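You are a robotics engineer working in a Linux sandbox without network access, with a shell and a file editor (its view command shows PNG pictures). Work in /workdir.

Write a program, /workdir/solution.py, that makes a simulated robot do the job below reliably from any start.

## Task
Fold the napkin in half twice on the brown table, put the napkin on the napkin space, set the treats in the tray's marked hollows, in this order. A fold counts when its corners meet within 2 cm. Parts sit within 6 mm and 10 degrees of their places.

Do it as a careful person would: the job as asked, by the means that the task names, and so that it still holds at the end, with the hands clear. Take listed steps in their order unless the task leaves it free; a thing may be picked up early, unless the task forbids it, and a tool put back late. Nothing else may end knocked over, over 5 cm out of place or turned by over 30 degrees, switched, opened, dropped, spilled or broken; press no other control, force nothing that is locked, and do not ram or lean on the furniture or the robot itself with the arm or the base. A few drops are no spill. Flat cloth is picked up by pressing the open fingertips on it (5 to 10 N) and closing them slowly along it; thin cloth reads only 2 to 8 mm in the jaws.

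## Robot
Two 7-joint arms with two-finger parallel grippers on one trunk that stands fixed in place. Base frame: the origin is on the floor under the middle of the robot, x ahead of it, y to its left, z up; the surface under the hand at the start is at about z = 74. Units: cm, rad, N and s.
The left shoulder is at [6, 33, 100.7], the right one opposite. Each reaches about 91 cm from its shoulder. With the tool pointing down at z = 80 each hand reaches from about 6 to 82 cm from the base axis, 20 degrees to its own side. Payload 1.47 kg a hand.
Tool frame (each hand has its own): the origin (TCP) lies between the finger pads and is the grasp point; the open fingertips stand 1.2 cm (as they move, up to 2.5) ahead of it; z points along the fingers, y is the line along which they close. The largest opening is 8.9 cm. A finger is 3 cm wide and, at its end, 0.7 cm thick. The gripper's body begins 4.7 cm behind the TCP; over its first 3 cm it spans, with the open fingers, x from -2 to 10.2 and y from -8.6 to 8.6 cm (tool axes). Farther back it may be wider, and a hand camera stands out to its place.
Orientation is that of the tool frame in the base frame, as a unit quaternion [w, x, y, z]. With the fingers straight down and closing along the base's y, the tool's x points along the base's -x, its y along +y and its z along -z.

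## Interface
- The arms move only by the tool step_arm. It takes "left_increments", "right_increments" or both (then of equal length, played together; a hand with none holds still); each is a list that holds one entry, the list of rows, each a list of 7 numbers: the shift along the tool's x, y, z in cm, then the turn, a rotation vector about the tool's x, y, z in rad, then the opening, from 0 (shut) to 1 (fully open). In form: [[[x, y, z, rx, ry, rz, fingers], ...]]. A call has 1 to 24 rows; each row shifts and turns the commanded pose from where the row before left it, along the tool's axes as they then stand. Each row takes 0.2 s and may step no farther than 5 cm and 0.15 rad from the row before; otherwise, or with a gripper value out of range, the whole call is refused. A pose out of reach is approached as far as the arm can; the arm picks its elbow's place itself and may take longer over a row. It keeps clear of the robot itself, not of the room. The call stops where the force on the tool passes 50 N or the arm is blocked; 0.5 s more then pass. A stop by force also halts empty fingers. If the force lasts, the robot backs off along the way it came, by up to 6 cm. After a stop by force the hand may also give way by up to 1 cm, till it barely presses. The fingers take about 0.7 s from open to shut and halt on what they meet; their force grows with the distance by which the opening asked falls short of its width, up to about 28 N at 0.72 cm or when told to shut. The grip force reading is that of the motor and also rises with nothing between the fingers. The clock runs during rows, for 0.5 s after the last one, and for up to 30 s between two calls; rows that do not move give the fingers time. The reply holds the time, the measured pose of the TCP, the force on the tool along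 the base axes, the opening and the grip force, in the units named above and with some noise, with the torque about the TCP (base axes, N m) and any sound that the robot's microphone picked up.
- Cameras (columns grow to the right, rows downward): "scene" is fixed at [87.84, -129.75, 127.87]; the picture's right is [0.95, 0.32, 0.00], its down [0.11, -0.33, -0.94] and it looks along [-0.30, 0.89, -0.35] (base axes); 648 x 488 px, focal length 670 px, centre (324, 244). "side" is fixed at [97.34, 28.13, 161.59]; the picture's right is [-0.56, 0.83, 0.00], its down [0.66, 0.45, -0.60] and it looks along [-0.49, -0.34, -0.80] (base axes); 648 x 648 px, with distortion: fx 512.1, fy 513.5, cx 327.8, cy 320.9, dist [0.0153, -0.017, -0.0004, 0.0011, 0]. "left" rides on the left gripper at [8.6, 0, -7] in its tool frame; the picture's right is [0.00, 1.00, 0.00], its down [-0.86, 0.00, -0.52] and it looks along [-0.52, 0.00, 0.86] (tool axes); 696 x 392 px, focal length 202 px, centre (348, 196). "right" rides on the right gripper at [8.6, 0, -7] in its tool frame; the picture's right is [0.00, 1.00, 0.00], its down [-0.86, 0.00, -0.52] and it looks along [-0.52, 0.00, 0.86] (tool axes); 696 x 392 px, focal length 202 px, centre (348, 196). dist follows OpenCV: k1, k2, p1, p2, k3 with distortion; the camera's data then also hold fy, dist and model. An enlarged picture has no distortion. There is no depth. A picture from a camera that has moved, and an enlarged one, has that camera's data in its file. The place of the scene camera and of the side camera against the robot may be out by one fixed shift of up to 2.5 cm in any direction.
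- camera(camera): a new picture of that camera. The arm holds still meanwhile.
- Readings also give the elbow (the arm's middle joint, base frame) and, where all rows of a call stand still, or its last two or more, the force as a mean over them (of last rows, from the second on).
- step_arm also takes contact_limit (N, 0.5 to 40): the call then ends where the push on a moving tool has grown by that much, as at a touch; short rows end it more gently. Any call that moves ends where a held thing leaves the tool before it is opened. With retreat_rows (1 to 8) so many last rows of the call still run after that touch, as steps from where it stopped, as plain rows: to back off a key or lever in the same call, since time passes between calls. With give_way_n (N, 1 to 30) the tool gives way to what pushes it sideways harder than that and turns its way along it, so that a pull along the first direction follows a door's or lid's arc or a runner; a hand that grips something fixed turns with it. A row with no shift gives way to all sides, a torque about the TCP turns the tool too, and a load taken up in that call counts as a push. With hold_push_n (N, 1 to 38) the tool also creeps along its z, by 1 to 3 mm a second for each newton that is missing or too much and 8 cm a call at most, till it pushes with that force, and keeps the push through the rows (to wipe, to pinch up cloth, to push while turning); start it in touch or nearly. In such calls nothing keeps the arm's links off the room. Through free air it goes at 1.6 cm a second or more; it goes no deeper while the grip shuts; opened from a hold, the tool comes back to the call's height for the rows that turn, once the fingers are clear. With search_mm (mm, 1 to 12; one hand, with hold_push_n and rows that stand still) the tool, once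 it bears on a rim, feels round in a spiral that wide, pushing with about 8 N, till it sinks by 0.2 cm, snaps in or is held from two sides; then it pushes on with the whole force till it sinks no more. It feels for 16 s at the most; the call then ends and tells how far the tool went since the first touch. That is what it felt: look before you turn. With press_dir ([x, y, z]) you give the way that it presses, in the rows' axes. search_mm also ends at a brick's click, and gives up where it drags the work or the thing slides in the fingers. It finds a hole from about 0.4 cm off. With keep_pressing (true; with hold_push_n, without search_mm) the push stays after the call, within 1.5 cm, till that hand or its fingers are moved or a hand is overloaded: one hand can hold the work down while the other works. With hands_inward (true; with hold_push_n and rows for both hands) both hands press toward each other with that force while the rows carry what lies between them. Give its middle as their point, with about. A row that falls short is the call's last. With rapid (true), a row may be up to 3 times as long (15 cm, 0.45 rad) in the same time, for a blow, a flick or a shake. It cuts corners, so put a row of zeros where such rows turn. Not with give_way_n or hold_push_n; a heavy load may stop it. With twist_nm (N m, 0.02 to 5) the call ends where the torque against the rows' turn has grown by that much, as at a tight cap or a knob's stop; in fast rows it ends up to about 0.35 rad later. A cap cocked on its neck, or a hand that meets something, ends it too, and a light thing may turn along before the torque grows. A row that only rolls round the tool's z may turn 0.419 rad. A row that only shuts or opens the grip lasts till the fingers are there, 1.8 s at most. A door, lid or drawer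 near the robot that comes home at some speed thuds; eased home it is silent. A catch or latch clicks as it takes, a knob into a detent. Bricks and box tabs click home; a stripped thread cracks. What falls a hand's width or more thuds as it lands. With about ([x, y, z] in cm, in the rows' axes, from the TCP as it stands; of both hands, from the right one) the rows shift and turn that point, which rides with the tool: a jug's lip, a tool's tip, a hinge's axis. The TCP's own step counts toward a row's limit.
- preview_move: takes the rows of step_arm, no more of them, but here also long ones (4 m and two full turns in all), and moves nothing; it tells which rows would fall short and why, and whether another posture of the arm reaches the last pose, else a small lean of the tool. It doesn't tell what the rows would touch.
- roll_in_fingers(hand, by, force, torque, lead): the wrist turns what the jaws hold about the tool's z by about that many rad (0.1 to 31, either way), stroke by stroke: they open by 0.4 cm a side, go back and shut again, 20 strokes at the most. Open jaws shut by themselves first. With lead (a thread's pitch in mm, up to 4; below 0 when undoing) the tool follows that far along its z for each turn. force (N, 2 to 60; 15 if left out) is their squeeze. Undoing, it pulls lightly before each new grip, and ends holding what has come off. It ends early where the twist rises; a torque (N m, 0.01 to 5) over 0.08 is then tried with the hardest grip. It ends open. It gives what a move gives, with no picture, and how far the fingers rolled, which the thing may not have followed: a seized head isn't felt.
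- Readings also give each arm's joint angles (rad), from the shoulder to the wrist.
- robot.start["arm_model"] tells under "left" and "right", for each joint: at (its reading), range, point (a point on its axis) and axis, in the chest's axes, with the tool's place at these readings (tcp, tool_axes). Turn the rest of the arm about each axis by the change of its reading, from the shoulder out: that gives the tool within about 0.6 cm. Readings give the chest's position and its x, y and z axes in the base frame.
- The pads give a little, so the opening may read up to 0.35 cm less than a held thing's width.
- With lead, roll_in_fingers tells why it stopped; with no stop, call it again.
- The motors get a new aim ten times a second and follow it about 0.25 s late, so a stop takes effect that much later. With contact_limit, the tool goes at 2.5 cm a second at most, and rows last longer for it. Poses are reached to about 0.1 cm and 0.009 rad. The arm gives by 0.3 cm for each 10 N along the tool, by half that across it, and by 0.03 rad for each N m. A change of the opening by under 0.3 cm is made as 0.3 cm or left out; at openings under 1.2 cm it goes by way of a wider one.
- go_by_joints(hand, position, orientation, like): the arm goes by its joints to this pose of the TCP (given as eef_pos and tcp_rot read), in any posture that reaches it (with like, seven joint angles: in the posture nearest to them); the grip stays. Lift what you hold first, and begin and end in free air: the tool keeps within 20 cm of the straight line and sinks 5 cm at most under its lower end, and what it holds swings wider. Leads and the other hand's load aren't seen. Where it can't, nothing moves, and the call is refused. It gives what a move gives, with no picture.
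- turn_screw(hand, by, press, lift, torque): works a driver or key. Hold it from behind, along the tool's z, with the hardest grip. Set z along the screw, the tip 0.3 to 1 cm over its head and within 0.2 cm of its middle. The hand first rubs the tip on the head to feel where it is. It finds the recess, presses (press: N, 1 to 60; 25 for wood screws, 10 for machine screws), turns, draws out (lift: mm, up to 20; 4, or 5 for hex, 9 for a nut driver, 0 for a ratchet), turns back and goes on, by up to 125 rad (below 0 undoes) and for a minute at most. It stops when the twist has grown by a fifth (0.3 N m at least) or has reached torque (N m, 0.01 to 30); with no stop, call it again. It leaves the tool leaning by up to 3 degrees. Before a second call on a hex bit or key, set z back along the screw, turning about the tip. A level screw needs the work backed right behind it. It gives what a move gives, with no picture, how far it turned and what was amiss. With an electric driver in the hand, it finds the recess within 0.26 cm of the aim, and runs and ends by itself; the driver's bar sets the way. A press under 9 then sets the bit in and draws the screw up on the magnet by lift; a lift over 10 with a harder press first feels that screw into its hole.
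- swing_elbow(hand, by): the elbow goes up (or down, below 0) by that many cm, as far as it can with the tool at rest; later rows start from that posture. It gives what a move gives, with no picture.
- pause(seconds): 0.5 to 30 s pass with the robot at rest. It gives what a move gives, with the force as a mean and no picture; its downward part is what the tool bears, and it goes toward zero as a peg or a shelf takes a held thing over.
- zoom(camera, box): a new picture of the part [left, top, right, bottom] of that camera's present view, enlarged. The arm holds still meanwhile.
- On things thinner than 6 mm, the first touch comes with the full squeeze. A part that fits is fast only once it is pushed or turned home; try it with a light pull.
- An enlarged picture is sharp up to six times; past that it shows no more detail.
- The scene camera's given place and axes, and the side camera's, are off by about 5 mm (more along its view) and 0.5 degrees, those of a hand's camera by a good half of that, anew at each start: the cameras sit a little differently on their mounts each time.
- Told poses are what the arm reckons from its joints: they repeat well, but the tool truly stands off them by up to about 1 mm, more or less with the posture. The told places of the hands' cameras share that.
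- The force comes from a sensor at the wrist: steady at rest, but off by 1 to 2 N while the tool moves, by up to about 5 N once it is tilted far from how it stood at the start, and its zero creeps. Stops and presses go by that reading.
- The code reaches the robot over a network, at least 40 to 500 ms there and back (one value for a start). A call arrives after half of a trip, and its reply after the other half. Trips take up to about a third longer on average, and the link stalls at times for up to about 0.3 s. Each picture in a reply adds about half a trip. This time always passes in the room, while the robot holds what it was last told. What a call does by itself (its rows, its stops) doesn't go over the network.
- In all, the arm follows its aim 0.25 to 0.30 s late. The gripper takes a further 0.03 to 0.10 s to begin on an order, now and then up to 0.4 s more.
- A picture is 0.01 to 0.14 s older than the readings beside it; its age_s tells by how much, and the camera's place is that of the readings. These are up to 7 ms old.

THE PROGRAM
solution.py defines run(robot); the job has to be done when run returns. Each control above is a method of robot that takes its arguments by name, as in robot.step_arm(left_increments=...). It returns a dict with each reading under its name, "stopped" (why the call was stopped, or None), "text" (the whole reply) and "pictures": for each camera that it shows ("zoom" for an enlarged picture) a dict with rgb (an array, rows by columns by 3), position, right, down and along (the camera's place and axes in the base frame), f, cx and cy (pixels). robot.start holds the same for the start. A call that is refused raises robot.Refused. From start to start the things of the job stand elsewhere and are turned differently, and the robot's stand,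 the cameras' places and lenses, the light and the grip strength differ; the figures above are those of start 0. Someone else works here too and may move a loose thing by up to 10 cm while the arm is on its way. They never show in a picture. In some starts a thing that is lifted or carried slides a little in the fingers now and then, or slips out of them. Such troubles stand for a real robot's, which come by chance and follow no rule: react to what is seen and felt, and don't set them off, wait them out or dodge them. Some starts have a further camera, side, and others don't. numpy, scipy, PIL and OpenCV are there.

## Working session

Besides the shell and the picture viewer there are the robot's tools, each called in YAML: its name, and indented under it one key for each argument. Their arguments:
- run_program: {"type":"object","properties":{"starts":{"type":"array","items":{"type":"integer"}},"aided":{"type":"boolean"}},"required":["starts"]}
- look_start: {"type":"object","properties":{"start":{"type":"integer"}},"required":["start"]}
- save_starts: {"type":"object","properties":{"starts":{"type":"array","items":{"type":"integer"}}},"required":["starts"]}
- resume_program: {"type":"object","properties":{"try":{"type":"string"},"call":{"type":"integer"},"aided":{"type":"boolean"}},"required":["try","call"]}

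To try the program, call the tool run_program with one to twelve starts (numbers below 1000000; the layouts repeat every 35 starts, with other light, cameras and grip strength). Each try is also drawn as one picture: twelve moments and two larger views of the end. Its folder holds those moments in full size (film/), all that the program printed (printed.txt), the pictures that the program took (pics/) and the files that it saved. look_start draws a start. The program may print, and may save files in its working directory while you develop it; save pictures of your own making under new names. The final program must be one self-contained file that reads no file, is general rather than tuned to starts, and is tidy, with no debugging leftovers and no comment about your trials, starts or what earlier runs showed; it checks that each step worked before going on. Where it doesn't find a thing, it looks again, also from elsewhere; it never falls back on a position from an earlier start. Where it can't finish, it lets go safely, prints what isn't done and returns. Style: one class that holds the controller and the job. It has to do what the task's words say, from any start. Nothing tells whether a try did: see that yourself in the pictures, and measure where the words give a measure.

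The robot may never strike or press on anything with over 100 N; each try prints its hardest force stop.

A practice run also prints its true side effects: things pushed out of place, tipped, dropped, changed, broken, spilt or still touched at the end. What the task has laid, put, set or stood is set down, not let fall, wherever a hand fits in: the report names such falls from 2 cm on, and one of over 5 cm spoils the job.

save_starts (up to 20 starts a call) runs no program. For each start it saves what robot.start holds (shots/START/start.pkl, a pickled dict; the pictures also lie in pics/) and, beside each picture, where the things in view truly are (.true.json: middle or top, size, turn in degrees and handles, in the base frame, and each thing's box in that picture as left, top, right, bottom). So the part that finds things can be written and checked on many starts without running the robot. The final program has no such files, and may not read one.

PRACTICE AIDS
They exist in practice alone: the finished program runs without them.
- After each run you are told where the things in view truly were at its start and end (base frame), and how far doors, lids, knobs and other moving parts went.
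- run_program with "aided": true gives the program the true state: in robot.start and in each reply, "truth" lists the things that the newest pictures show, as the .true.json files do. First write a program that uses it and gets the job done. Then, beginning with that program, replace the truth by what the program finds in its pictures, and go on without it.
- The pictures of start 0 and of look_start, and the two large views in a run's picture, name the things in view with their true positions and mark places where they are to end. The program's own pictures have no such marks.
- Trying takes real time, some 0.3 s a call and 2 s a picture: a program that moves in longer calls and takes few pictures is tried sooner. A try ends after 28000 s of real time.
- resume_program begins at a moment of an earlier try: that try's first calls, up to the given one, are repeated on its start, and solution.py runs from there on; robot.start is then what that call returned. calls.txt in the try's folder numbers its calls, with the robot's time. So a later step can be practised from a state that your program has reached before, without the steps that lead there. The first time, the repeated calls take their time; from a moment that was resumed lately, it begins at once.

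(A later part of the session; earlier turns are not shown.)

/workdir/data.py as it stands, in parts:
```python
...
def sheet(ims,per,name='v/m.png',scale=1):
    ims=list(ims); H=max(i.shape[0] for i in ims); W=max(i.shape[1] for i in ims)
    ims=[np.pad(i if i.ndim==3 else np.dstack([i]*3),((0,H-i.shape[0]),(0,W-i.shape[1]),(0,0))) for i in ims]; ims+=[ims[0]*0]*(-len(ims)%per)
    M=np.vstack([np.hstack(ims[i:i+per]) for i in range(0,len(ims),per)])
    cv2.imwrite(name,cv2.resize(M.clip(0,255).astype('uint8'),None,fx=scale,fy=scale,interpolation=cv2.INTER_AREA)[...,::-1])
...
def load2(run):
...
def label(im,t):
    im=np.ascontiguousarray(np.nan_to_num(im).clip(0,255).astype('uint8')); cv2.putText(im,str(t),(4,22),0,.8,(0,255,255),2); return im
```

View /workdir/runs/077_start8760/film.png

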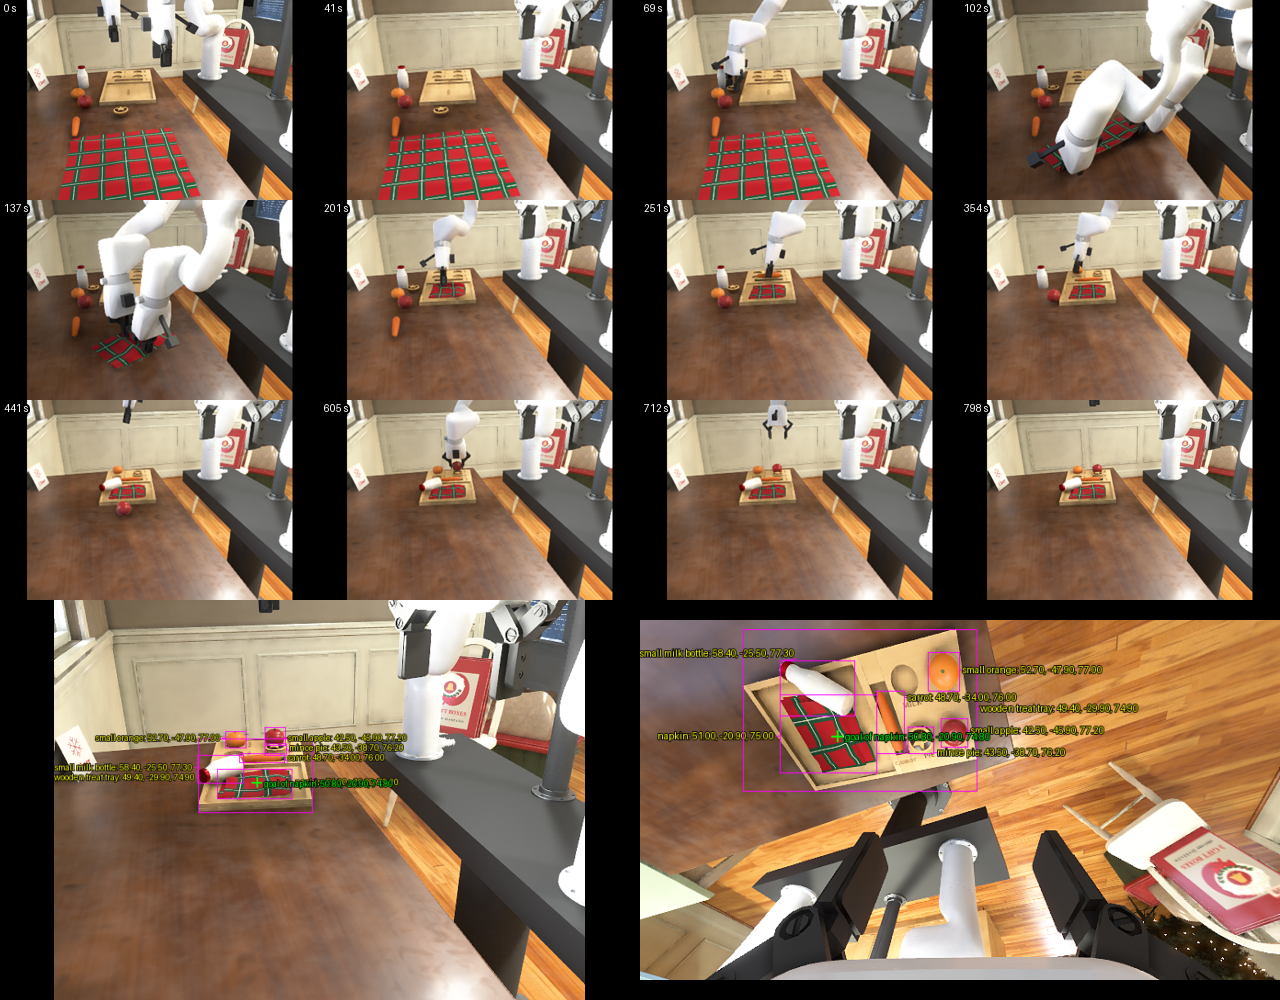

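```bash
cd /workdir; cut -c1-170 runs/077_start8760/calls.txt | tail -n 150; ls runs/077_start8760/pics | grep png | tail -n 80 | tr '\n' ' '
```

```text
332 580.3 s step_arm
333 582.9 s go_by_joints
334 584.0 s step_arm
335 584.2 s zoom
336 585.2 s step_arm
337 589.2 s go_by_joints
338 590.3 s step_arm
339 590.5 s zoom
340 594.9 s go_by_joints
341 596.4 s step_arm
342 599.3 s step_arm
343 602.0 s step_arm
344 604.9 s step_arm
345 607.2 s step_arm
346 609.7 s step_arm
347 611.4 s step_arm
348 612.3 s step_arm
349 615.4 s go_by_joints
350 615.5 s zoom
351 616.6 s go_by_joints
352 617.7 s step_arm
353 617.9 s zoom
354 621.2 s go_by_joints
355 622.7 s step_arm
356 626.0 s step_arm
357 628.8 s step_arm
358 632.5 s step_arm
359 632.6 s zoom
360 633.9 s step_arm
361 634.1 s zoom
362 636.4 s step_arm
363 640.0 s step_arm
364 642.1 s step_arm
365 643.9 s step_arm
366 644.8 s step_arm
367 647.5 s go_by_joints
368 647.6 s zoom
369 649.2 s go_by_joints
370 650.3 s step_arm
371 650.5 s zoom
372 651.5 s step_arm
373 653.3 s go_by_joints
374 654.6 s step_arm
375 654.7 s zoom
376 656.0 s step_arm
377 658.6 s go_by_joints
378 659.9 s step_arm
379 660.0 s zoom
380 661.2 s step_arm
381 665.2 s go_by_joints
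382 666.3 s step_arm
383 666.5 s zoom
384 667.6 s step_arm
385 670.6 s go_by_joints
386 670.8 s zoom
387 672.4 s go_by_joints
388 672.5 s zoom
389 674.2 s go_by_joints
390 674.3 s zoom
391 676.1 s go_by_joints
392 676.2 s zoom
393 678.1 s go_by_joints
394 678.3 s zoom
395 680.6 s go_by_joints
396 680.8 s zoom
397 682.9 s go_by_joints
398 683.0 s zoom
399 684.7 s go_by_joints
400 684.9 s zoom
401 686.8 s go_by_joints
402 686.9 s zoom
403 689.0 s go_by_joints
404 689.1 s zoom
405 691.9 s go_by_joints
406 692.0 s zoom
407 695.3 s go_by_joints
408 695.5 s zoom
409 696.6 s go_by_joints
410 697.8 s step_arm
411 697.9 s zoom
412 698.9 s step_arm
413 700.7 s go_by_joints
414 701.8 s step_arm
415 701.9 s zoom
416 703.0 s step_arm
417 705.6 s go_by_joints
418 706.7 s step_arm
419 706.8 s zoom
420 708.0 s step_arm
421 712.0 s go_by_joints
422 713.1 s step_arm
423 713.2 s zoom
424 715.4 s go_by_joints
425 717.1 s step_arm
426 719.8 s step_arm
427 722.5 s step_arm
428 724.6 s step_arm
429 726.6 s step_arm
430 729.1 s step_arm
431 730.8 s step_arm
432 731.8 s step_arm
433 734.8 s go_by_joints
434 735.0 s zoom
435 736.1 s go_by_joints
436 737.3 s step_arm
437 737.4 s zoom
438 740.6 s go_by_joints
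439 742.0 s step_arm
440 742.2 s zoom
441 745.6 s step_arm
442 748.1 s step_arm
443 751.9 s step_arm
444 752.0 s zoom
445 753.6 s step_arm
446 757.3 s step_arm
447 759.4 s step_arm
448 761.1 s step_arm
449 762.0 s step_arm
450 764.7 s go_by_joints
451 764.8 s zoom
452 766.5 s go_by_joints
453 767.6 s step_arm
454 767.8 s zoom
455 768.8 s step_arm
456 770.4 s go_by_joints
457 770.5 s zoom
458 772.1 s go_by_joints
459 772.2 s zoom
460 773.8 s go_by_joints
461 773.9 s zoom
462 775.7 s go_by_joints
463 775.8 s zoom
464 777.6 s go_by_joints
465 777.7 s zoom
466 779.7 s go_by_joints
467 779.9 s zoom
468 781.9 s go_by_joints
469 782.0 s zoom
470 783.8 s go_by_joints
471 784.0 s zoom
472 785.8 s go_by_joints
473 786.0 s zoom
474 788.6 s go_by_joints
475 788.8 s zoom
476 791.3 s go_by_joints
477 791.4 s zoom
478 792.6 s go_by_joints
479 793.8 s step_arm
480 795.9 s go_by_joints
481 797.8 s step_arm
246_zoom.png 250_zoom.png 254_zoom.png 258_zoom.png 263_zoom.png 272_zoom.png 275_zoom.png 277_zoom.png 279_zoom.png 281_zoom.png 283_zoom.png 285_zoom.png 287_zoom.png 289_zoom.png 291_zoom.png 293_zoom.png 295_zoom.png 298_zoom.png 300_zoom.png 303_zoom.png 307_zoom.png 311_zoom.png 316_zoom.png 329_zoom.png 331_zoom.png 334_zoom.png 338_zoom.png 343_zoom.png 351_zoom.png 354_zoom.png 358_zoom.png 362_zoom.png 366_zoom.png 370_zoom.png 373_zoom.png 376_zoom.png 380_zoom.png 384_zoom.png 396_zoom.png 399_zoom.png 405_zoom.png 407_zoom.png 415_zoom.png 418_zoom.png 422_zoom.png 426_zoom.png 430_zoom.png 433_zoom.png 435_zoom.png 438_zoom.png 440_zoom.png 442_zoom.png 444_zoom.png 446_zoom.png 448_zoom.png 450_zoom.png 452_zoom.png 454_zoom.png 456_zoom.png 459_zoom.png 463_zoom.png 467_zoom.png 472_zoom.png 483_zoom.png 486_zoom.png 489_zoom.png 494_zoom.png 501_zoom.png 504_zoom.png 507_zoom.png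 509_zoom.png 511_zoom.png 513_zoom.png 515_zoom.png 517_zoom.png 519_zoom.png 521_zoom.png 523_zoom.png 525_zoom.png 527_zoom.png 
```

```bash
cd /workdir; sed -n 195,262p runs/077_start8760/calls.txt | cut -c1-100 | tr '\n' ';'; ls runs/077_start8760/pics | grep png | tr '\n' ' '; cat data.py; cat src/a_head.py
```

```text
195 371.9 s zoom;196 376.5 s step_arm;197 379.2 s step_arm;198 384.7 s step_arm;199 386.0 s step_arm;200 387.3 s step_arm;201 389.2 s go_by_joints;202 390.9 s step_arm;203 391.0 s zoom;204 393.5 s go_by_joints;205 393.6 s zoom;206 395.5 s go_by_joints;207 396.6 s step_arm;208 396.7 s zoom;209 397.9 s step_arm;210 399.6 s go_by_joints;211 400.9 s step_arm;212 401.1 s zoom;213 402.3 s step_arm;214 404.9 s go_by_joints;215 406.2 s step_arm;216 406.3 s zoom;217 407.6 s step_arm;218 411.1 s go_by_joints;219 412.4 s step_arm;220 412.6 s zoom;221 414.0 s step_arm;222 416.9 s go_by_joints;223 418.5 s step_arm;224 418.7 s zoom;225 422.9 s step_arm;226 426.3 s step_arm;227 430.1 s step_arm;228 432.5 s step_arm;229 434.6 s step_arm;230 436.5 s step_arm;231 437.8 s step_arm;232 439.4 s go_by_joints;233 439.5 s zoom;234 440.9 s go_by_joints;235 441.0 s zoom;236 442.6 s go_by_joints;237 442.7 s zoom;238 445.1 s go_by_joints;239 445.2 s zoom;240 447.8 s go_by_joints;241 447.9 s zoom;242 449.7 s go_by_joints;243 449.9 s zoom;244 452.2 s go_by_joints;245 452.3 s zoom;246 454.3 s go_by_joints;247 454.4 s zoom;248 456.2 s go_by_joints;249 456.4 s zoom;250 458.3 s go_by_joints;251 458.5 s zoom;252 461.3 s go_by_joints;253 461.5 s zoom;254 464.1 s go_by_joints;255 464.2 s zoom;256 467.6 s go_by_joints;257 467.7 s zoom;258 470.2 s go_by_joints;259 470.3 s zoom;260 472.2 s go_by_joints;261 473.3 s step_arm;262 473.5 s zoom;000_left.png 000_right.png 000_scene.png 000_side.png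 005_zoom.png 007_zoom.png 010_zoom.png 012_zoom.png 015_zoom.png 020_zoom.png 022_zoom.png 025_zoom.png 027_zoom.png 030_zoom.png 032_zoom.png 035_zoom.png 038_zoom.png 051_zoom.png 058_zoom.png 059_zoom.png 075_zoom.png 081_zoom.png 082_zoom.png 099_zoom.png 102_zoom.png 112_zoom.png 123_zoom.png 125_zoom.png 134_zoom.png 137_zoom.png 139_zoom.png 141_zoom.png 145_zoom.png 151_zoom.png 158_zoom.png 161_zoom.png 163_zoom.png 166_zoom.png 171_zoom.png 178_zoom.png 181_zoom.png 183_zoom.png 186_zoom.png 190_zoom.png 197_zoom.png 199_zoom.png 202_zoom.png 206_zoom.png 212_zoom.png 220_zoom.png 223_zoom.png 226_zoom.png 228_zoom.png 231_zoom.png 240_zoom.png 242_zoom.png 246_zoom.png 250_zoom.png 254_zoom.png 258_zoom.png 263_zoom.png 272_zoom.png 275_zoom.png 277_zoom.png 279_zoom.png 281_zoom.png 283_zoom.png 285_zoom.png 287_zoom.png 289_zoom.png 291_zoom.png 293_zoom.png 295_zoom.png 298_zoom.png 300_zoom.png 303_zoom.png 307_zoom.png 311_zoom.png 316_zoom.png 329_zoom.png 331_zoom.png 334_zoom.png 338_zoom.png 343_zoom.png 351_zoom.png 354_zoom.png 358_zoom.png 362_zoom.png 366_zoom.png 370_zoom.png 373_zoom.png 376_zoom.png 380_zoom.png 384_zoom.png 396_zoom.png 399_zoom.png 405_zoom.png 407_zoom.png 415_zoom.png 418_zoom.png 422_zoom.png 426_zoom.png 430_zoom.png 433_zoom.png 435_zoom.png 438_zoom.png 440_zoom.png 442_zoom.png 444_zoom.png 446_zoom.png 448_zoom.png 450_zoom.png 452_zoom.png 454_zoom.png 456_zoom.png 459_zoom.png 463_zoom.png 467_zoom.png 472_zoom.png 483_zoom.png 486_zoom.png 489_zoom.png 494_zoom.png 501_zoom.png 504_zoom.png 507_zoom.png 509_zoom.png 511_zoom.png 513_zoom.png 515_zoom.png 517_zoom.png 519_zoom.png 521_zoom.png 523_zoom.png 525_zoom.png 527_zoom.png import pickle,cv2,numpy as np,importlib,sys
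sys.path.insert(0,'/workdir')
import core
def load(run):
    out,T,start=pickle.load(open(run+'/data.pkl','rb'))
    for p in out.values(): p['rgb']=cv2.imdecode(p['rgb'],1)
    class R: pass
    R.start=start
    return core.TreatTrayJob(R),out,T
def sheet(ims,per,name='v/m.png',scale=1):
    ims=list(ims); H=max(i.shape[0] for i in ims); W=max(i.shape[1] for i in ims)
    ims=[np.pad(i if i.ndim==3 else np.dstack([i]*3),((0,H-i.shape[0]),(0,W-i.shape[1]),(0,0))) for i in ims]; ims+=[ims[0]*0]*(-len(ims)%per)
    M=np.vstack([np.hstack(ims[i:i+per]) for i in range(0,len(ims),per)])
    cv2.imwrite(name,cv2.resize(M.clip(0,255).astype('uint8'),None,fx=scale,fy=scale,interpolation=cv2.INTER_AREA)[...,::-1])
import glob,json,re
from tools_truth import truth
def load2(run):
    s=int(run.split('start')[1]); calls={}
    for l in open(run+'/calls.txt'):
        m=re.match(r'\s*(\d+)',l)
        if m: calls[int(m[1])]=l
    pics=[]
    for f in sorted(glob.glob(run+'/pics/*_zoom.json')):
        d=json.load(open(f)); p={k:(np.array(v) if isinstance(v,list) else v) for k,v in d.items()}
        p['rgb']=cv2.imread(f[:-4]+'png')[...,::-1].copy(); p['n']=int(f.split('/')[-1][:3]); pics.append(p)
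    class R: pass
    R.start=pickle.load(open('shots/0/start.pkl','rb'))
    return core.TreatTrayJob(R),pics,truth(s%35) if s%35<20 else None
def each():
    for s,(r,m) in sorted(pickle.load(open('mounts.pkl','rb')).items()):
        j,P,T=load2(r); j.mount=m
        for p,h in zip(P,'left right left left left right right right right right right right right right'.split()): p['hand']=h
        yield s,j,P,T
def pics(run):
    """zoom pictures of a Dev run by call number"""
    j,P,T=load2(run); out={}
    cams=[l.split() for l in open(run+'/cams.txt')]
    P=[p for p in P if p['rgb'].shape[:2]==(392,696)]
    for p,c in zip(P,cams):
        p['hand']=c[1]; j.mount[c[1]]=np.array(c[2:],float); out[int(c[0])]=p
    return j,out
def label(im,t):
    im=np.ascontiguousarray(np.nan_to_num(im).clip(0,255).astype('uint8')); cv2.putText(im,str(t),(4,22),0,.8,(0,255,255),2); return im
"""Fold a napkin twice, lay it on its space in the tray, then set the treats in their hollows."""
import functools
import itertools
from collections import namedtuple

import cv2
import numpy as np
from scipy import ndimage, optimize
from scipy.spatial.transform import Rotation

HANDS = ('left', 'right')
UP = np.array([0., 0., 1.])
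TABLE = 74.0
FULL_OPENING = 8.89
CAMERA_IN_TOOL = np.array([8.6, 0., -7.])
CLEAR_RAY = np.array([-0.24, 0., 0.97])  # middle of the view that the fingers leave free (tool axes)
REST_POSTURE = np.array([0., 0., 0., 2., 0., 1., 0.])
EASY_REACH = 83  # from a shoulder along the table
HANDY = np.array([42., 12.])  # where both hands work with ease
MOUNT_ERROR = np.array([0.25, 0.25, 0.3, 0.005, 0.005, 0.005])  # usual shift and turn of a hand camera

NAPKIN, PITCH, BAND = 32.0, 6.4, 1.8  # side, and spacing and width of its green bands


class Failed(Exception):
    """A step could not be done."""


def heading(degrees):
    return np.array([np.cos(np.radians(degrees)), np.sin(np.radians(degrees)), 0.])


def bearing(v):
    return np.degrees(np.arctan2(v[1], v[0]))


def wrap(degrees, period=360.):
    return (degrees + period / 2) % period - period / 2


def tilt(direction):
    return np.degrees(np.arccos(np.clip(direction[2], -1, 1)))


def at(point, z):
    return np.array([point[0], point[1], z], float)


def apart(a, b):
    return np.hypot(a[0] - b[0], a[1] - b[1])


def turn(axis, degrees):
    return Rotation.from_rotvec(np.asarray(axis) * np.radians(degrees)).as_matrix()


def leaning(toward, degrees):
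    """Rotation that tips the hand's body toward a bearing."""
    return turn(heading(toward + 90), degrees)


def pointing_down(camera_side):
    """Tool axes with the fingers straight down and the camera on the given bearing."""
    return np.stack([heading(camera_side), heading(camera_side - 90), -UP], axis=1)


def lean_of(axes):
    """Degrees by which a hand's body leans away from its camera's side."""
    return np.degrees(np.arctan2(axes[2, 0], -axes[2, 2]))


def tip_ahead(opening):
    """How far the fingertips stand ahead of the TCP."""
    return np.interp(opening, [0, 3, 4.5, 6, 7, 8, 8.9], [2.5, 2.47, 2.36, 2.15, 1.9, 1.6, 1.2])


def redness(rgb):
    return (rgb[..., 0] - rgb[..., 1]) / (rgb[..., 0] + rgb[..., 1] + 20)


def plaid(along, across):
    """The napkin's redness at these distances from a crossing of its bands."""
    band = [np.clip(0.5 + 5 * (BAND / 2 - np.abs(wrap(d, PITCH))), 0, 1) for d in (along[:, None], across[None, :])]
    return (0.6 - np.maximum(*band)).astype(np.float32)


def best_match(image, template):
    """Correlation of the template's best fit and the (row, column) of its middle there."""
    scores = cv2.matchTemplate(np.nan_to_num(image, nan=0.15), template, cv2.TM_CCOEFF_NORMED)
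    row, column = np.unravel_index(scores.argmax(), scores.shape)
    scores = np.pad(scores, 1, mode='reflect')
    lines = scores[row:row + 3, column + 1], scores[row + 1, column:column + 3]
    fraction = [0.5 * (a - c) / min(a - 2 * b + c, -1e-6) for a, b, c in lines]
    return scores.max(), np.array([row, column]) + fraction + (np.array(template.shape) - 1) / 2


def place_of(places, index):
    return places[0, 0] + index[0] * (places[1, 0] - places[0, 0]) + index[1] * (places[0, 1] - places[0, 0])


def brightness(rgb):
    return np.log(rgb[..., 1] + rgb[..., 2] + 40)


def yellowness(rgb):
    return 1.5 * np.log(rgb[..., 0] + rgb[..., 1] + 40)


def warmth(rgb):
    return np.log(np.maximum(rgb[..., 0] - rgb[..., 2], 0) + 40)


def depth_of_colour(rgb):
    return 2 * np.log((rgb[..., 0] + 20) / (rgb[..., 1] + rgb[..., 2] + 40))


def ring(radius, sign=1, centre=(0, 0)):
    """Outline rows (x, y, nx, ny); the normals point inward for sign 1."""
    out = np.array([heading(a)[:2] for a in np.arange(0, 360, 10)])
    return np.c_[centre + radius * out, -sign * out]


def polygon(corners, sign=1):
    """Outline rows of a counter-clockwise polygon."""
    rows = []
    for a, b in zip(np.array(corners, float), np.roll(corners, -1, axis=0)):
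        length = np.linalg.norm(b - a)
        normal = sign * np.array([a[1] - b[1], b[0] - a[0]]) / length
        count = int(np.ceil(length / 0.6))
        rows += [np.r_[a + (b - a) * (n + 0.5) / count, normal] for n in range(count)]
    return np.array(rows)


def rectangle(length, width, sign=1, centre=(0, 0)):
    return polygon(np.array([(-1, -1), (1, -1), (1, 1), (-1, 1)]) * [length / 2, width / 2] + centre, sign)


def mirrored(side):
    """Outline rows of a shape that is the same on both sides of its axis."""
    return polygon([(x, -y) for x, y in side] + side[::-1])


def placed(local, centre, angle):
    """Points given along and to the left of a bearing, in the base frame."""
    local = np.asarray(local, float)
    return centre + local[..., :1] * heading(angle) + local[..., 1:2] * heading(angle + 90)


def outside(points, centre, angle, size):
    """How far points lie outside a rectangle; below zero within it."""
    local = (points - centre) @ np.c_[heading(angle), heading(angle + 90)]
    return (np.abs(local) - np.divide(size, 2)).max(-1)


# How the hands hold a crease.
#   half: half their spacing; splay: how far each leans outward; skew: how far the jaws are turned off the crease
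#   back_to_back: whether their cameras face away from each other
#   length: cloth that hangs from the fingertips; tilt: their lean as it touches down
#   drag, tail: how far it is drawn along while and after it is lowered
Hold = namedtuple('Hold', 'half splay back_to_back skew length tilt drag tail', defaults=[0] * 5)
CARRYING = Hold(0, {'right': 0}, True)
SCOOP_LEAN = 40
BITE = np.array([4.8, 3.0])  # where the folded napkin is taken hold of
BULK = np.array([-0.8, 1.0])  # the folded napkin's middle, from that of its top layer's pattern
RUN_UP = 41.5, 56  # least and most distance from the tray's middle at which it is lined up

# How a fold is made.
#   size, result: the napkin before and after; offsets: of each pinch from its even place
#   marks: the crossing by each pinch, and how far that may shift the pinch along the crease
#   opening, rate: from where and by how much a row the jaws close; least: what they read with all layers in them
#   direction, lean: how it is best laid down; behind: where its middle then lies from the fingertips
#   quarter: the turn from there to its new bearing
Fold = namedtuple('Fold', 'hold size result offsets marks opening rate least direction lean behind quarter')
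OPEN, STRIP, SQUARE = (NAPKIN, NAPKIN), (NAPKIN, NAPKIN / 2), (NAPKIN / 2, NAPKIN / 2)
FIRST_FOLD = Fold(Hold(14.0, {'left': 0, 'right': 0}, False, skew=-6, length=13.7, tilt=15, drag=2.0, tail=0.7),
                  OPEN, STRIP, offsets={'left': (-0.16, 0), 'right': (-0.12, 0)},
                  marks={'left': (-12.8, 0.7), 'right': (12.8, 0.7)},
                  opening=4.6, rate=0.575, least=0.08, direction=110, lean=35, behind=5.3, quarter=90)
SECOND_FOLD = Fold(Hold(5.7, {'left': 12, 'right': 12}, True, skew=-4, length=12.0, tilt=25, drag=3.5, tail=3.0),
                   STRIP, SQUARE, offsets={'left': (-0.12, 0.3), 'right': (0.04, -0.6)},
                   marks={'left': (-1.6, 0), 'right': (4.8, 0.7)},
                   opening=8.0, rate=0.42, least=0.18, direction=200, lean=26, behind=3.35, quarter=0)


def on_crease(hold, middle, toward, lean=0., opening=None):
    """Waypoint with the shut fingertips on a crease that is to be laid down toward a bearing."""
    waypoint = {}
    for hand, splay in hold.splay.items():
        side = toward + (90 if hand == 'right' else -90)
        camera_side = hold.skew + (side if hold.back_to_back else toward - 90)
        axes = leaning(toward, lean) @ leaning(side, splay) @ pointing_down(camera_side)
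        tip = middle + hold.half * heading(side) + 1.5 * np.sin(np.radians(splay)) * UP
        waypoint[hand] = tip - tip_ahead(0) * axes[:, 2], axes, opening
    return waypoint


def laying(hold, start, toward, end, direction, lean):
    """Two lists of (fingertips, bearing, lean): cloth is lifted and carried hanging, then laid flat up to end."""
    forward, run = heading(direction), hold.length + hold.drag
    touch = end - (run + hold.tail) * forward
    hanging = touch - 1.5 * forward + (hold.length + 2) * UP
    carried = [(at(start + share * (hanging - start), hanging[2]), toward + share * (direction - toward),
                hold.tilt * share ** 2) for share in np.linspace(0, 1, 9)] + [(hanging, direction, hold.tilt)]
    sinking = [(touch + run * (1 - (1 - share) ** 1.4) * forward + height * UP,
                direction, np.interp(share, (0.3, 0.9), (hold.tilt, lean)))
               for share, height in np.linspace((0, hold.length - 0.3), (1, 1.5), 9)]
    return carried, sinking + [(end + z * UP, direction, lean) for z in (1.5, 1 + lean / 150)]


def leaving(tip, toward, lean):
    """(fingertips, bearing, lean, opening) by which a crease that has been laid down is let go."""
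    steps = [(tip, toward, lean, opening) for opening in np.interp(range(4), (0, 2), (1.3, 4 - lean / 16))]
    return steps + [(tip + ahead * heading(toward) + rise * UP, toward, lean * (rise < 5), None)
                    for ahead, rise in ((2, 1.8), (2 + lean / 25, 3.7), (3 + lean / 25, 12))]


def lining_up(middle, angle, place, direction):
    """(middle, bearing) of the folded napkin as it is first turned and then slid."""
    return ([(middle, turned) for turned in np.linspace(angle, direction, 2 + int(abs(direction - angle) / 4))]
            + [(point, direction) for point in np.linspace(middle, place, 2 + int(apart(middle, place) / 3))[1:]])


def scooping(bite, toward, ahead, opening, rise=0.):
    """Waypoint with the lower fingertip just off the table, this far ahead of where it is to take hold."""
    axes = on_crease(CARRYING, bite, toward, SCOOP_LEAN)['right'][1]
    lower = leaning(toward, SCOOP_LEAN) @ heading(toward)
    lip = at(bite + ahead * heading(toward), TABLE + 0.08 - 0.7 * lower[2] + rise)
    return {'right': (lip - lower * opening / 2 - axes[:, 2] * tip_ahead(opening), axes, opening)}


def drawing(start, toward, end, direction):
    """(fingertips, bearing, lean) by which scooped cloth is drawn low along the table and over the tray's rim."""
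    length, steps = apart(start, end), []
    for rest in np.linspace(length - 0.3, 0, 16):
        height = np.interp(rest, (0, 2, 9, length - 9, length - 3), (2.3, 2.6, 3.5, 3.5, 1.5))
        steps.append((at(end + (start - end) * rest / length, TABLE + height),
                      direction + (toward - direction) * rest / length, np.interp(rest, (5, 13), (28, SCOOP_LEAN))))
    return steps + [(at(end, TABLE + 2), direction, 28)]


# outline, level: what is seen from above and how high it lies; bulge: how round it is there; turns: bearings to try
# tint: green's share between blue and red; squeeze: opening asked of the jaws; grip: height of the fingertips
Treat = namedtuple('Treat', 'outline level bulge turns features least tint width squeeze height grip hollow')
CARROT = mirrored([(-5.93, 0.9), (-4.73, 1.26), (1.07, 1.15), (4.82, 0.85), (5.77, 0.28)])
BOTTLE = mirrored([(-5.35, 2.4), (1.0, 2.4), (3.3, 1.5), (4.4, 1.5)])
FALLEN = 'fallen milk'
PIE = np.r_[ring(2.13, -1), polygon([heading(36 * n)[:2] * (0.95 if n % 2 else 2.0) for n in range(10)])]
TREATS = {
    'carrot': Treat(CARROT, level=1.1, bulge=1.1, turns=range(0, 360, 6), features=[warmth], least=0.78,
                    tint=(0.2, 0.6), width=2.3, squeeze=1.5, height=2.5, grip=0.2, hollow=(4.43, 0.)),
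    'pie': Treat(PIE, level=2.7, bulge=0, turns=range(0, 72, 9), features=[brightness], least=0.45,
                 tint=None, width=5.4, squeeze=4.9, height=2.9, grip=1.25, hollow=(9.62, -4.5)),
    'apple': Treat(ring(2.65), level=2.6, bulge=2.8, turns=[0], features=[redness, depth_of_colour], least=0.5,
                   tint=(-0.6, 0.18), width=5.5, squeeze=4.0, height=4.8, grip=1.3, hollow=(17.03, -4.5)),
    'orange': Treat(ring(2.8), level=2.2, bulge=2.2, turns=[0], features=[warmth, depth_of_colour, yellowness],
                    least=0.55, tint=(0.2, 0.8), width=5.5, squeeze=3.8, height=4.4, grip=1.25, hollow=(17.03, 6.2)),
    'milk': Treat(ring(1.62), level=10.2, bulge=0, turns=[0], features=[redness, depth_of_colour], least=0.6,
                  tint=(-0.6, 0.18), width=4.8, squeeze=4.0, height=10.4, grip=4.0, hollow=(9.62, 6.2)),
    FALLEN: Treat(BOTTLE, level=2.4, bulge=2.0, turns=range(0, 360, 6), features=[brightness], least=0.7,
                  tint=None, width=4.8, squeeze=4.0, height=4.8, grip=0.4, hollow=(9.62, 6.2)),
}
WANTED, LONG = [name for name in TREATS if name != FALLEN], ('carrot', FALLEN)
STEMS = {'apple': 2.5, 'orange': 2.2}  # how far the dark stalk or calyx lies from the fruit's middle
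ASKEW = 12  # degrees by which a stem may seem to lean
DIRECTIONS = np.array([np.sqrt(1 - z * z) * heading(137.508 * n) + z * UP
                       for n, z in enumerate(np.linspace(1, -1, 3000))])
TRAY_TOP, TRAY_FLOOR, TRAY_SIZE = TABLE + 1.8, TABLE + 0.8, (41.3, 23.0)
NAPKIN_SPACE, SPACE_SIDE = (-9.15, 0.), 20.85
TRAY_FRAME = np.r_[rectangle(*TRAY_SIZE), rectangle(SPACE_SIDE, SPACE_SIDE, -1, NAPKIN_SPACE),
                   rectangle(3.2, 14, -1, TREATS['carrot'].hollow)]
HOLLOWS = {name: ring(radius, -1, TREATS[name].hollow)
           for name, radius in (('pie', 2.6), ('apple', 2.4), ('orange', 2.4), ('milk', 2.55))}


def in_hand_boxes(opening):
    """The room that a hand takes, as (lowest, highest) corners in the tool's axes."""
    return np.array([((-1.5, -opening / 2 - 1.0, -1), (1.5, opening / 2 + 1.0, 2.5)),
                     ((-2, -opening / 2 - 2.5, -4), (2, opening / 2 + 2.5, -1)),
                     ((-2, -8.6, -11), (2, 8.6, -4)),
                     ((2, -3, -13), (10.5, 3, -4.7)),
                     ((-4.5, -6.5, -26), (4.5, 6.5, -7.7))])


def surface(name, centre, angle):
    """Points on the sides and top of a treat whose outline lies at this place."""
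    treat = TREATS[name]
    shape = treat.outline if name in LONG else ring(treat.width / 2)
    sections = [(1, treat.level), (0.6, treat.height)]
    if name == 'milk':
        sections = [(1, 2), (1, 4), (1, 6), (0.8, 8), (0.7, treat.height)]
    return np.concatenate([placed(size * shape[::2, :2], centre + (z - treat.level) * UP, angle)
                           for size, z in sections])


def holding(name, centre, floor, side, lean, roll=0.):
    """Pose of the hand round a treat that stands on a floor, with the camera on the given side."""
    treat = TREATS[name]
    axes = turn(heading(side), roll) @ leaning(side + 180, lean) @ pointing_down(side)
    lowest = np.abs(axes[2]) @ [1.3, treat.width / 2 + 0.5, tip_ahead(treat.width)]
    contact = at(centre, floor + min(treat.level, treat.grip + 1.5))
    return contact + axes[:, 2] * (floor + treat.grip + lowest - contact[2]) / axes[2, 2], axes


def clearance(position, axes, opening, obstacles):
    local = ((obstacles - position) @ axes)[:, None]
    low, high = in_hand_boxes(opening).transpose(1, 0, 2)
    return np.linalg.norm(np.maximum(np.maximum(low - local, local - high), 0), axis=2).min(initial=99)
```

```bash
cd /workdir; cat > v1.py <<'E'
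import sys; from data import *
run=sys.argv[1]; lo,hi=int(sys.argv[2]),int(sys.argv[3])
j,P,T=load2(run)
sheet([label(p['rgb'],p['n']) for p in P if lo<=p['n']<=hi],4,scale=.55)
E
python v1.py runs/077_start8760 220 292; sed -n 175,195p runs/077_start8760/calls.txt | tr '\n' ';'; cat runs/077_start8760/pics/231_zoom.json | head -50 | tr -d '\n '
```

```text
175 344.2 s step_arm;176 345.7 s step_arm;177 345.9 s zoom;178 347.2 s step_arm;179 351.7 s step_arm;180 354.2 s step_arm;181 355.9 s step_arm;182 357.2 s step_arm;183 358.8 s go_by_joints;184 358.9 s zoom;185 360.6 s go_by_joints;186 361.7 s step_arm;187 361.8 s zoom;188 362.9 s step_arm;189 365.6 s go_by_joints;190 365.8 s zoom;191 368.0 s go_by_joints;192 368.2 s zoom;193 369.7 s go_by_joints;194 371.8 s step_arm;195 371.9 s zoom;{"position":[77.02,-35.22,98.89],"right":[-0.0369,-0.9993,0.005],"down":[-0.9555,0.0367,0.2929],"along":[-0.2929,0.0061,-0.9562],"f":411.9,"cx":350.0,"cy":179.7,"age_s":0.034}
```

View /workdir/v/m.png

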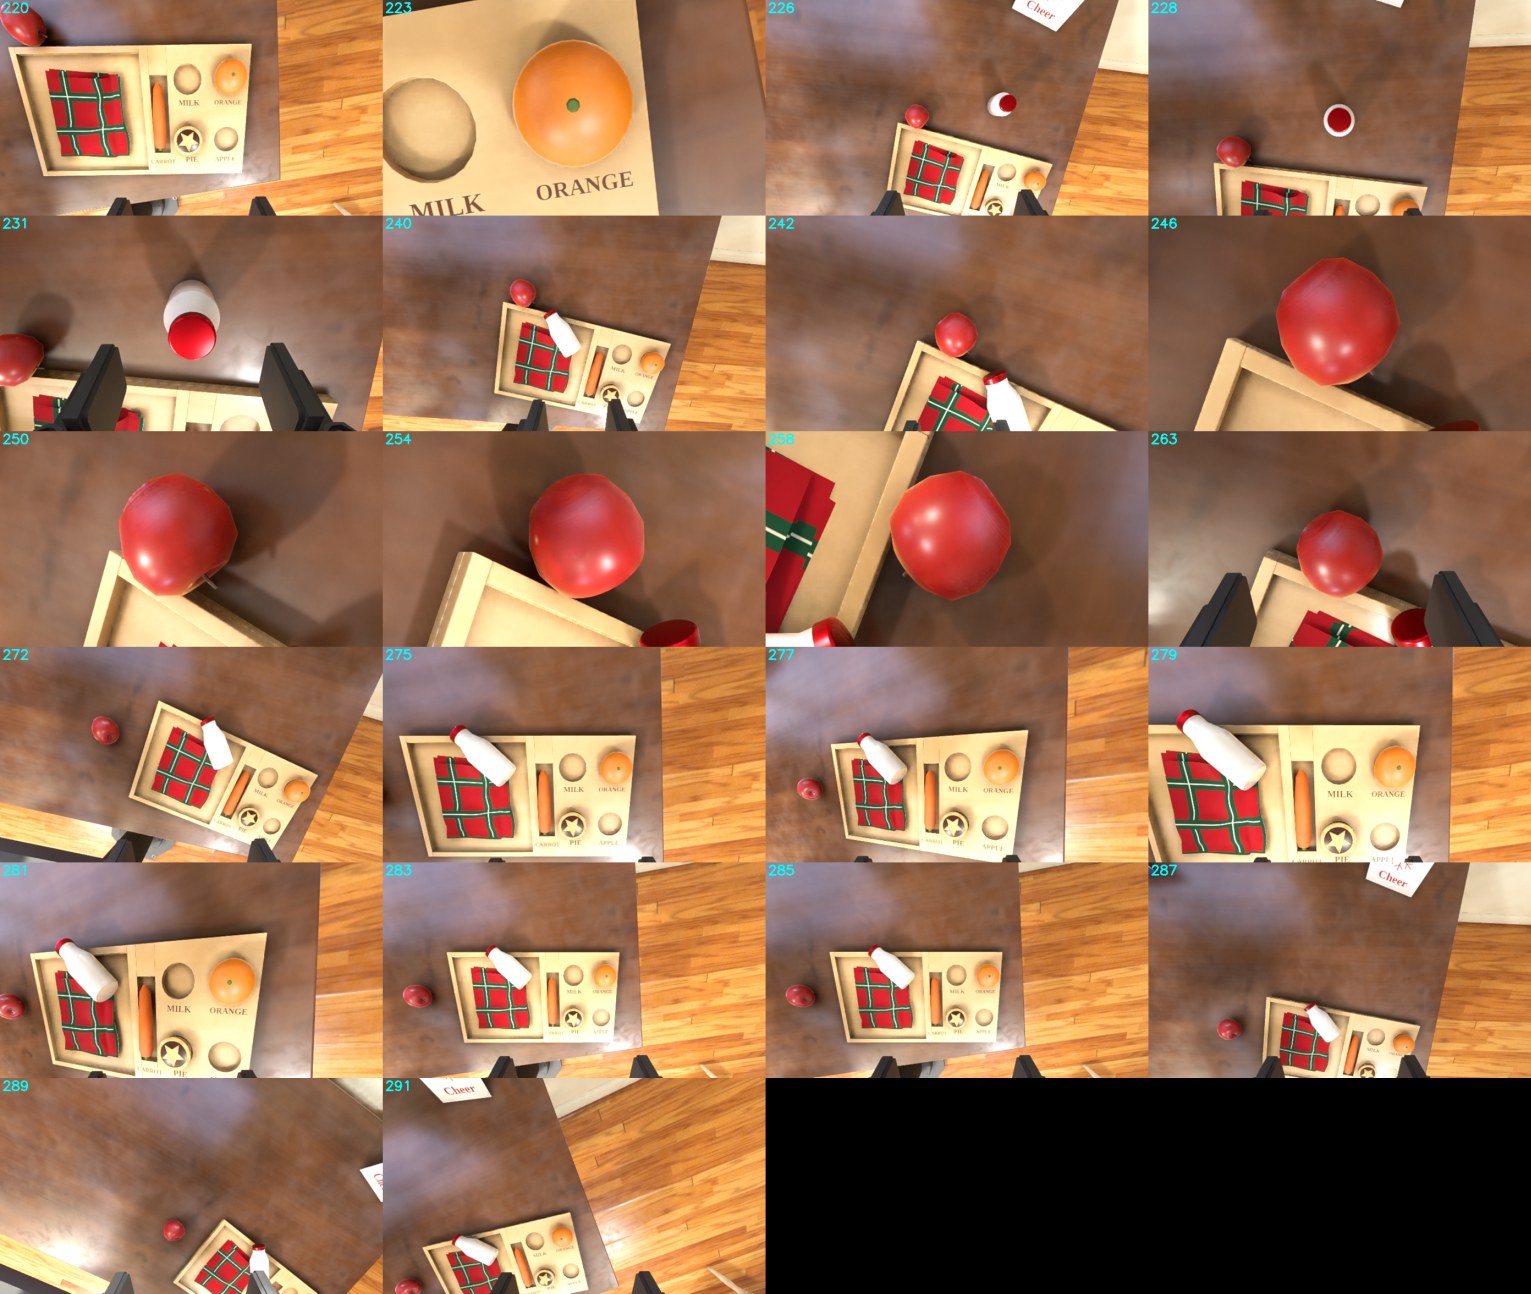

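```bash
cd /workdir; ls runs/077_start8770/pics | grep png | tr '\n' ' '; cat > v2.py <<'E'
import sys; from data import *
run=sys.argv[1]
j,P,T=load2(run)
P=[p for p in P if p['n']>int(sys.argv[2])][:int(sys.argv[3])]
sheet([label(p['rgb'],p['n']) for p in P],5,scale=.44)
E
python v2.py runs/077_start8770 100 45; cat src/b_motion.py src/c_camera.py
```

```text
000_left.png 000_right.png 000_scene.png 000_side.png 005_zoom.png 008_zoom.png 010_zoom.png 013_zoom.png 015_zoom.png 021_zoom.png 023_zoom.png 026_zoom.png 028_zoom.png 031_zoom.png 034_zoom.png 041_zoom.png 042_zoom.png 059_zoom.png 066_zoom.png 067_zoom.png 083_zoom.png 086_zoom.png 098_zoom.png 109_zoom.png 111_zoom.png 120_zoom.png 123_zoom.png 125_zoom.png 127_zoom.png 131_zoom.png 137_zoom.png 145_zoom.png 147_zoom.png 149_zoom.png 151_zoom.png 153_zoom.png 157_zoom.png 163_zoom.png 171_zoom.png 173_zoom.png 175_zoom.png 178_zoom.png 182_zoom.png 187_zoom.png 195_zoom.png 198_zoom.png 201_zoom.png 203_zoom.png 207_zoom.png 211_zoom.png 215_zoom.png 217_zoom.png 225_zoom.png 228_zoom.png 231_zoom.png 234_zoom.png 236_zoom.png 239_zoom.png 245_zoom.png 251_zoom.png 253_zoom.png 256_zoom.png 263_zoom.png 271_zoom.png 275_zoom.png 282_zoom.png 284_zoom.png 286_zoom.png 288_zoom.png 291_zoom.png 293_zoom.png 295_zoom.png 297_zoom.png 299_zoom.png 309_zoom.png 312_zoom.png 318_zoom.png 321_zoom.png 
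class TreatTrayJob:
    def __init__(self, robot):
        self.robot = robot
        self.now = robot.start
        self.chest = np.array(robot.start['chest position'], float)
        self.opening = {h: min(FULL_OPENING, robot.start[h + '_grip_width']) for h in HANDS}
        self.mount = {h: np.zeros(6) for h in HANDS}
        self.tray = None  # middle, bearing
        self.napkin = None  # middle, bearing, size; its creases lie ahead and to the right
        self.bounds = None  # lowest and highest corner of the area that is known to be table
        self.treats, self.seated = {}, set()

    # ---------------------------------------------------------------- arms

    def call(self, control, **arguments):
        reply = getattr(self.robot, control)(**arguments)
        if 'left_eef_pos' in reply:
            self.now = reply
        return reply

    def pose(self, hand):
        w, x, y, z = self.now[hand + '_tcp_rot']
        return np.array(self.now[hand + '_eef_pos'], float), Rotation.from_quat([x, y, z, w]).as_matrix()

    def width(self, hand):
        return self.now[hand + '_grip_width']

    def shoulder(self, hand):
        return self.chest + self.robot.start['arm_model'][hand]['point'][0]

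    def outward(self, hand, point):
        return bearing(point - self.shoulder(hand))

    def spare_reach(self, hand, position, axes):
        """Length left in the arm at this pose, below zero when it is out of reach."""
        span = position - 24.7 * axes[:, 2] - self.shoulder(hand)
        along = span @ axes[:, 2]
        return 64.9 - np.hypot(along, np.sqrt(span @ span - along ** 2) - 7.6)

    def strain(self, hand, position, axes):
        """By how much a pose is too far from the shoulder, or too near to it or to the rest of the robot."""
        wrist, spare = position - 24.7 * axes[:, 2], self.spare_reach(hand, position, axes)
        other = apart(wrist, self.shoulder(HANDS[hand == 'left']))
        return max(1 - spare, (spare - 42) / 2, (22 - other) / 4,
                   (self.chest[0] + 17 - wrist[0]) / 4 * (abs(wrist[1]) < 33), 0)

    def posture(self, hand, position, axes):
        """Joint angles for a pose, with the elbow up and the wrist far from its limits."""
        model = self.robot.start['arm_model'][hand]
        points, directions = np.array(model['point']) + self.chest, np.array(model['axis'], float)
        low, high = np.array(model['range']).T
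        angles = REST_POSTURE.copy()
        for step in range(80):
            rotation, shift, joints = np.eye(3), np.zeros(3), []
            for point, axis, change in zip(points, directions, angles - model['at']):
                joints.append((rotation @ point + shift, rotation @ axis))
                local = turn(axis, np.degrees(change))
                shift, rotation = shift + rotation @ (point - local @ point), rotation @ local
            tcp = rotation @ (self.chest + model['tcp']) + shift
            twist = Rotation.from_matrix(axes @ np.array(model['tool_axes']) @ rotation.T).as_rotvec()
            error = np.r_[(position - tcp) / 30, twist]
            if step >= 40 and np.linalg.norm(error) < 2e-3:
                break
            jacobian = np.array([np.r_[np.cross(a, tcp - p) / 30, a] for p, a in joints]).T
            inverse = jacobian.T @ np.linalg.inv(jacobian @ jacobian.T + 1e-3 * np.eye(6))
            change = inverse @ error
            if step < 40:
                change += 0.3 * (np.eye(7) - inverse @ jacobian) @ (REST_POSTURE - angles)
            angles = np.clip(angles + change / max(1, np.abs(change).max() / 0.4), low + 0.08, high - 0.08)
        return angles

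    def follow(self, waypoints, step=4.0, **options):
        """Move through waypoints {hand: (position, axes, opening or None)}; True if the last was reached."""
        last = {h: self.pose(h) for h in waypoints[0]}
        rows = {h: [] for h in last}
        for waypoint in waypoints:
            twists = {h: Rotation.from_matrix(last[h][1].T @ waypoint[h][1]).as_rotvec() for h in last}
            count = int(np.ceil(max(max(np.linalg.norm(waypoint[h][0] - last[h][0]) / step,
                                        np.linalg.norm(twists[h]) / 0.14, 0.5) for h in last)))
            for hand, (position, axes, opening) in waypoint.items():
                if opening is not None:
                    self.opening[hand] = opening
                shift, frame = (position - last[hand][0]) / count, last[hand][1]
                for _ in range(count):
                    row = np.r_[frame.T @ shift, twists[hand] / count, self.opening[hand] / FULL_OPENING]
                    rows[hand].append(row.tolist())
                    frame = frame @ Rotation.from_rotvec(twists[hand] / count).as_matrix()
                last[hand] = position, axes
        for first in range(0, len(rows[hand]), 24):
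            increments = {h + '_increments': [rows[h][first:first + 24]] for h in rows}
            if self.call('step_arm', **increments, **options)['stopped']:
                return False
        return all(self.is_at(h, *last[h]) for h in last)

    def is_at(self, hand, position, axes):
        here, frame = self.pose(hand)
        return np.linalg.norm(here - position) < 0.6 and Rotation.from_matrix(frame.T @ axes).magnitude() < 0.05

    def move(self, hand, position, axes=None, opening=None, **options):
        axes = self.pose(hand)[1] if axes is None else axes
        return self.follow([{hand: (position, axes, opening)}], **options)

    def set_opening(self, hand, openings):
        position, axes = self.pose(hand)
        self.follow([{hand: (position, axes, opening)} for opening in openings])

    def aloft(self, hand, position, axes):
        """A place above all things on the table, over this one or as near to that as the arm reaches."""
        high = at(position, max(position[2], TABLE + 20))
        return high - 1.2 * max(0, 1 - self.spare_reach(hand, high, axes)) * heading(self.outward(hand, high))

    def travel(self, hand, position, axes, opening=None):
        """Bring an empty hand to a pose in free air, in a good posture."""
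        if self.pose(hand)[0][2] < TABLE + 19:
            self.move(hand, self.aloft(hand, *self.pose(hand)))
        high = self.aloft(hand, position, axes)
        x, y, z, w = Rotation.from_matrix(axes).as_quat().tolist()
        try:
            self.call('go_by_joints', hand=hand, position=high.tolist(), orientation=[w, x, y, z],
                      like=self.posture(hand, high, axes).tolist())
        except self.robot.Refused:
            self.move(hand, high, axes)
        if opening is None and self.is_at(hand, position, axes):
            return True
        return self.follow([{hand: (high, axes, opening)}, {hand: (position, axes, None)}])

    def park(self, hand):
        side = 1 if hand == 'left' else -1
        self.travel(hand, self.shoulder(hand) + [36, 14 * side, 10], pointing_down(20 * side), FULL_OPENING)

    # ------------------------------------------------------------- cameras

    def projection(self, picture, mount=None):
        """3 x 4 camera matrix of a hand's picture, with the camera's mounting error taken out."""
        mount = self.mount[picture['hand']] if mount is None else mount
        told = np.array([picture['right'], picture['down'], picture['along']])
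        axes = Rotation.from_rotvec(mount[3:]).as_matrix() @ told
        lens = np.array([[picture['f'], 0, picture['cx'] - 0.5], [0, picture['f'], picture['cy'] - 0.5], [0, 0, 1]])
        return lens @ np.c_[axes, -axes @ (picture['position'] + told.T @ mount[:3])]

    def pixels(self, picture, points, mount=None):
        matrix = self.projection(picture, mount)
        seen = np.asarray(points) @ matrix[:, :3].T + matrix[:, 3]
        return seen[..., :2] / seen[..., 2:]

    def on_plane(self, picture, pixels, z):
        matrix = self.projection(picture)
        inverse = np.linalg.inv(matrix[:, :3])
        eye = -inverse @ matrix[:, 3]
        pixels = np.asarray(pixels, float)
        rays = np.concatenate([pixels, np.ones_like(pixels[..., :1])], axis=-1) @ inverse.T
        return eye + rays * (z - eye[2]) / rays[..., 2:]

    def shoot(self, hand, target, radius):
        """Enlarged picture of a ball of this radius round the target, from where the hand is."""
        position, axes = self.pose(hand)
        corners = target + radius * np.array([heading(a) for a in range(0, 360, 30)])
        x, y, z = ((corners - position) @ axes - CAMERA_IN_TOOL).T
        depth = np.maximum(0.856 * z - 0.517 * x, 1)
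        lens = self.robot.start['pictures'][hand]
        size = np.array(lens['rgb'].shape[1::-1])
        seen = lens['f'] * np.c_[y, -0.856 * x - 0.517 * z] / depth[:, None] + [lens['cx'], lens['cy']]
        low, high = np.clip(seen.min(0), 0, size), np.clip(seen.max(0), 0, size)
        extent = size * np.clip(np.max((high - low) / size), 1 / 6, 1)
        low = np.clip((low + high - extent) / 2, 0, size - extent)
        reply = self.call('zoom', camera=hand, box=np.r_[low, low + extent].round().astype(int).tolist())
        return dict(reply['pictures']['zoom'], hand=hand)

    def viewpoint(self, hand, target, distance, swing=0., slant=0.):
        """Pose from which the camera sees the target; swing turns the hand, slant leans it aside and out of glare."""
        out = self.outward(hand, target)
        overhead = leaning(out + 90, slant) @ leaning(out + swing + 180, 14) @ pointing_down(out + swing)
        for lean in range(0, 50, 4):
            axes = leaning(out + 180, lean) @ overhead
            position = target - axes @ (distance * CLEAR_RAY + CAMERA_IN_TOOL)
            if self.spare_reach(hand, position, axes) > 2:
                break
        return position, axes

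    def look(self, hand, target, radius, distance, swing=0., slant=0.):
        self.travel(hand, *self.viewpoint(hand, target, distance, swing, slant))
        return self.shoot(hand, target, radius)

    def sample(self, picture, points, blur=0.):
        """Colours at a 2-D array of places, smoothed over about blur cm; NaN outside the picture."""
        image = picture['rgb'].astype(np.float32)
        sigma = blur * picture['f'] / np.linalg.norm(points.reshape(-1, 3).mean(0) - picture['position'])
        if sigma > 0.3:
            image = cv2.GaussianBlur(image, (0, 0), sigma)
        return cv2.remap(image, self.pixels(picture, points).astype(np.float32), None, cv2.INTER_LINEAR,
                         borderValue=(np.nan,) * 3)

    def top_view(self, picture, centre, angle, half, scale):
        """The picture laid flat on the centre's level: rows run along the bearing, columns to its left."""
        along, across = (np.arange(-round(h * scale), round(h * scale) + 1) / scale for h in half)
        places = centre + along[:, None, None] * heading(angle) + across[None, :, None] * heading(angle + 90)
        return self.sample(picture, places, 0.4 / scale), places
```

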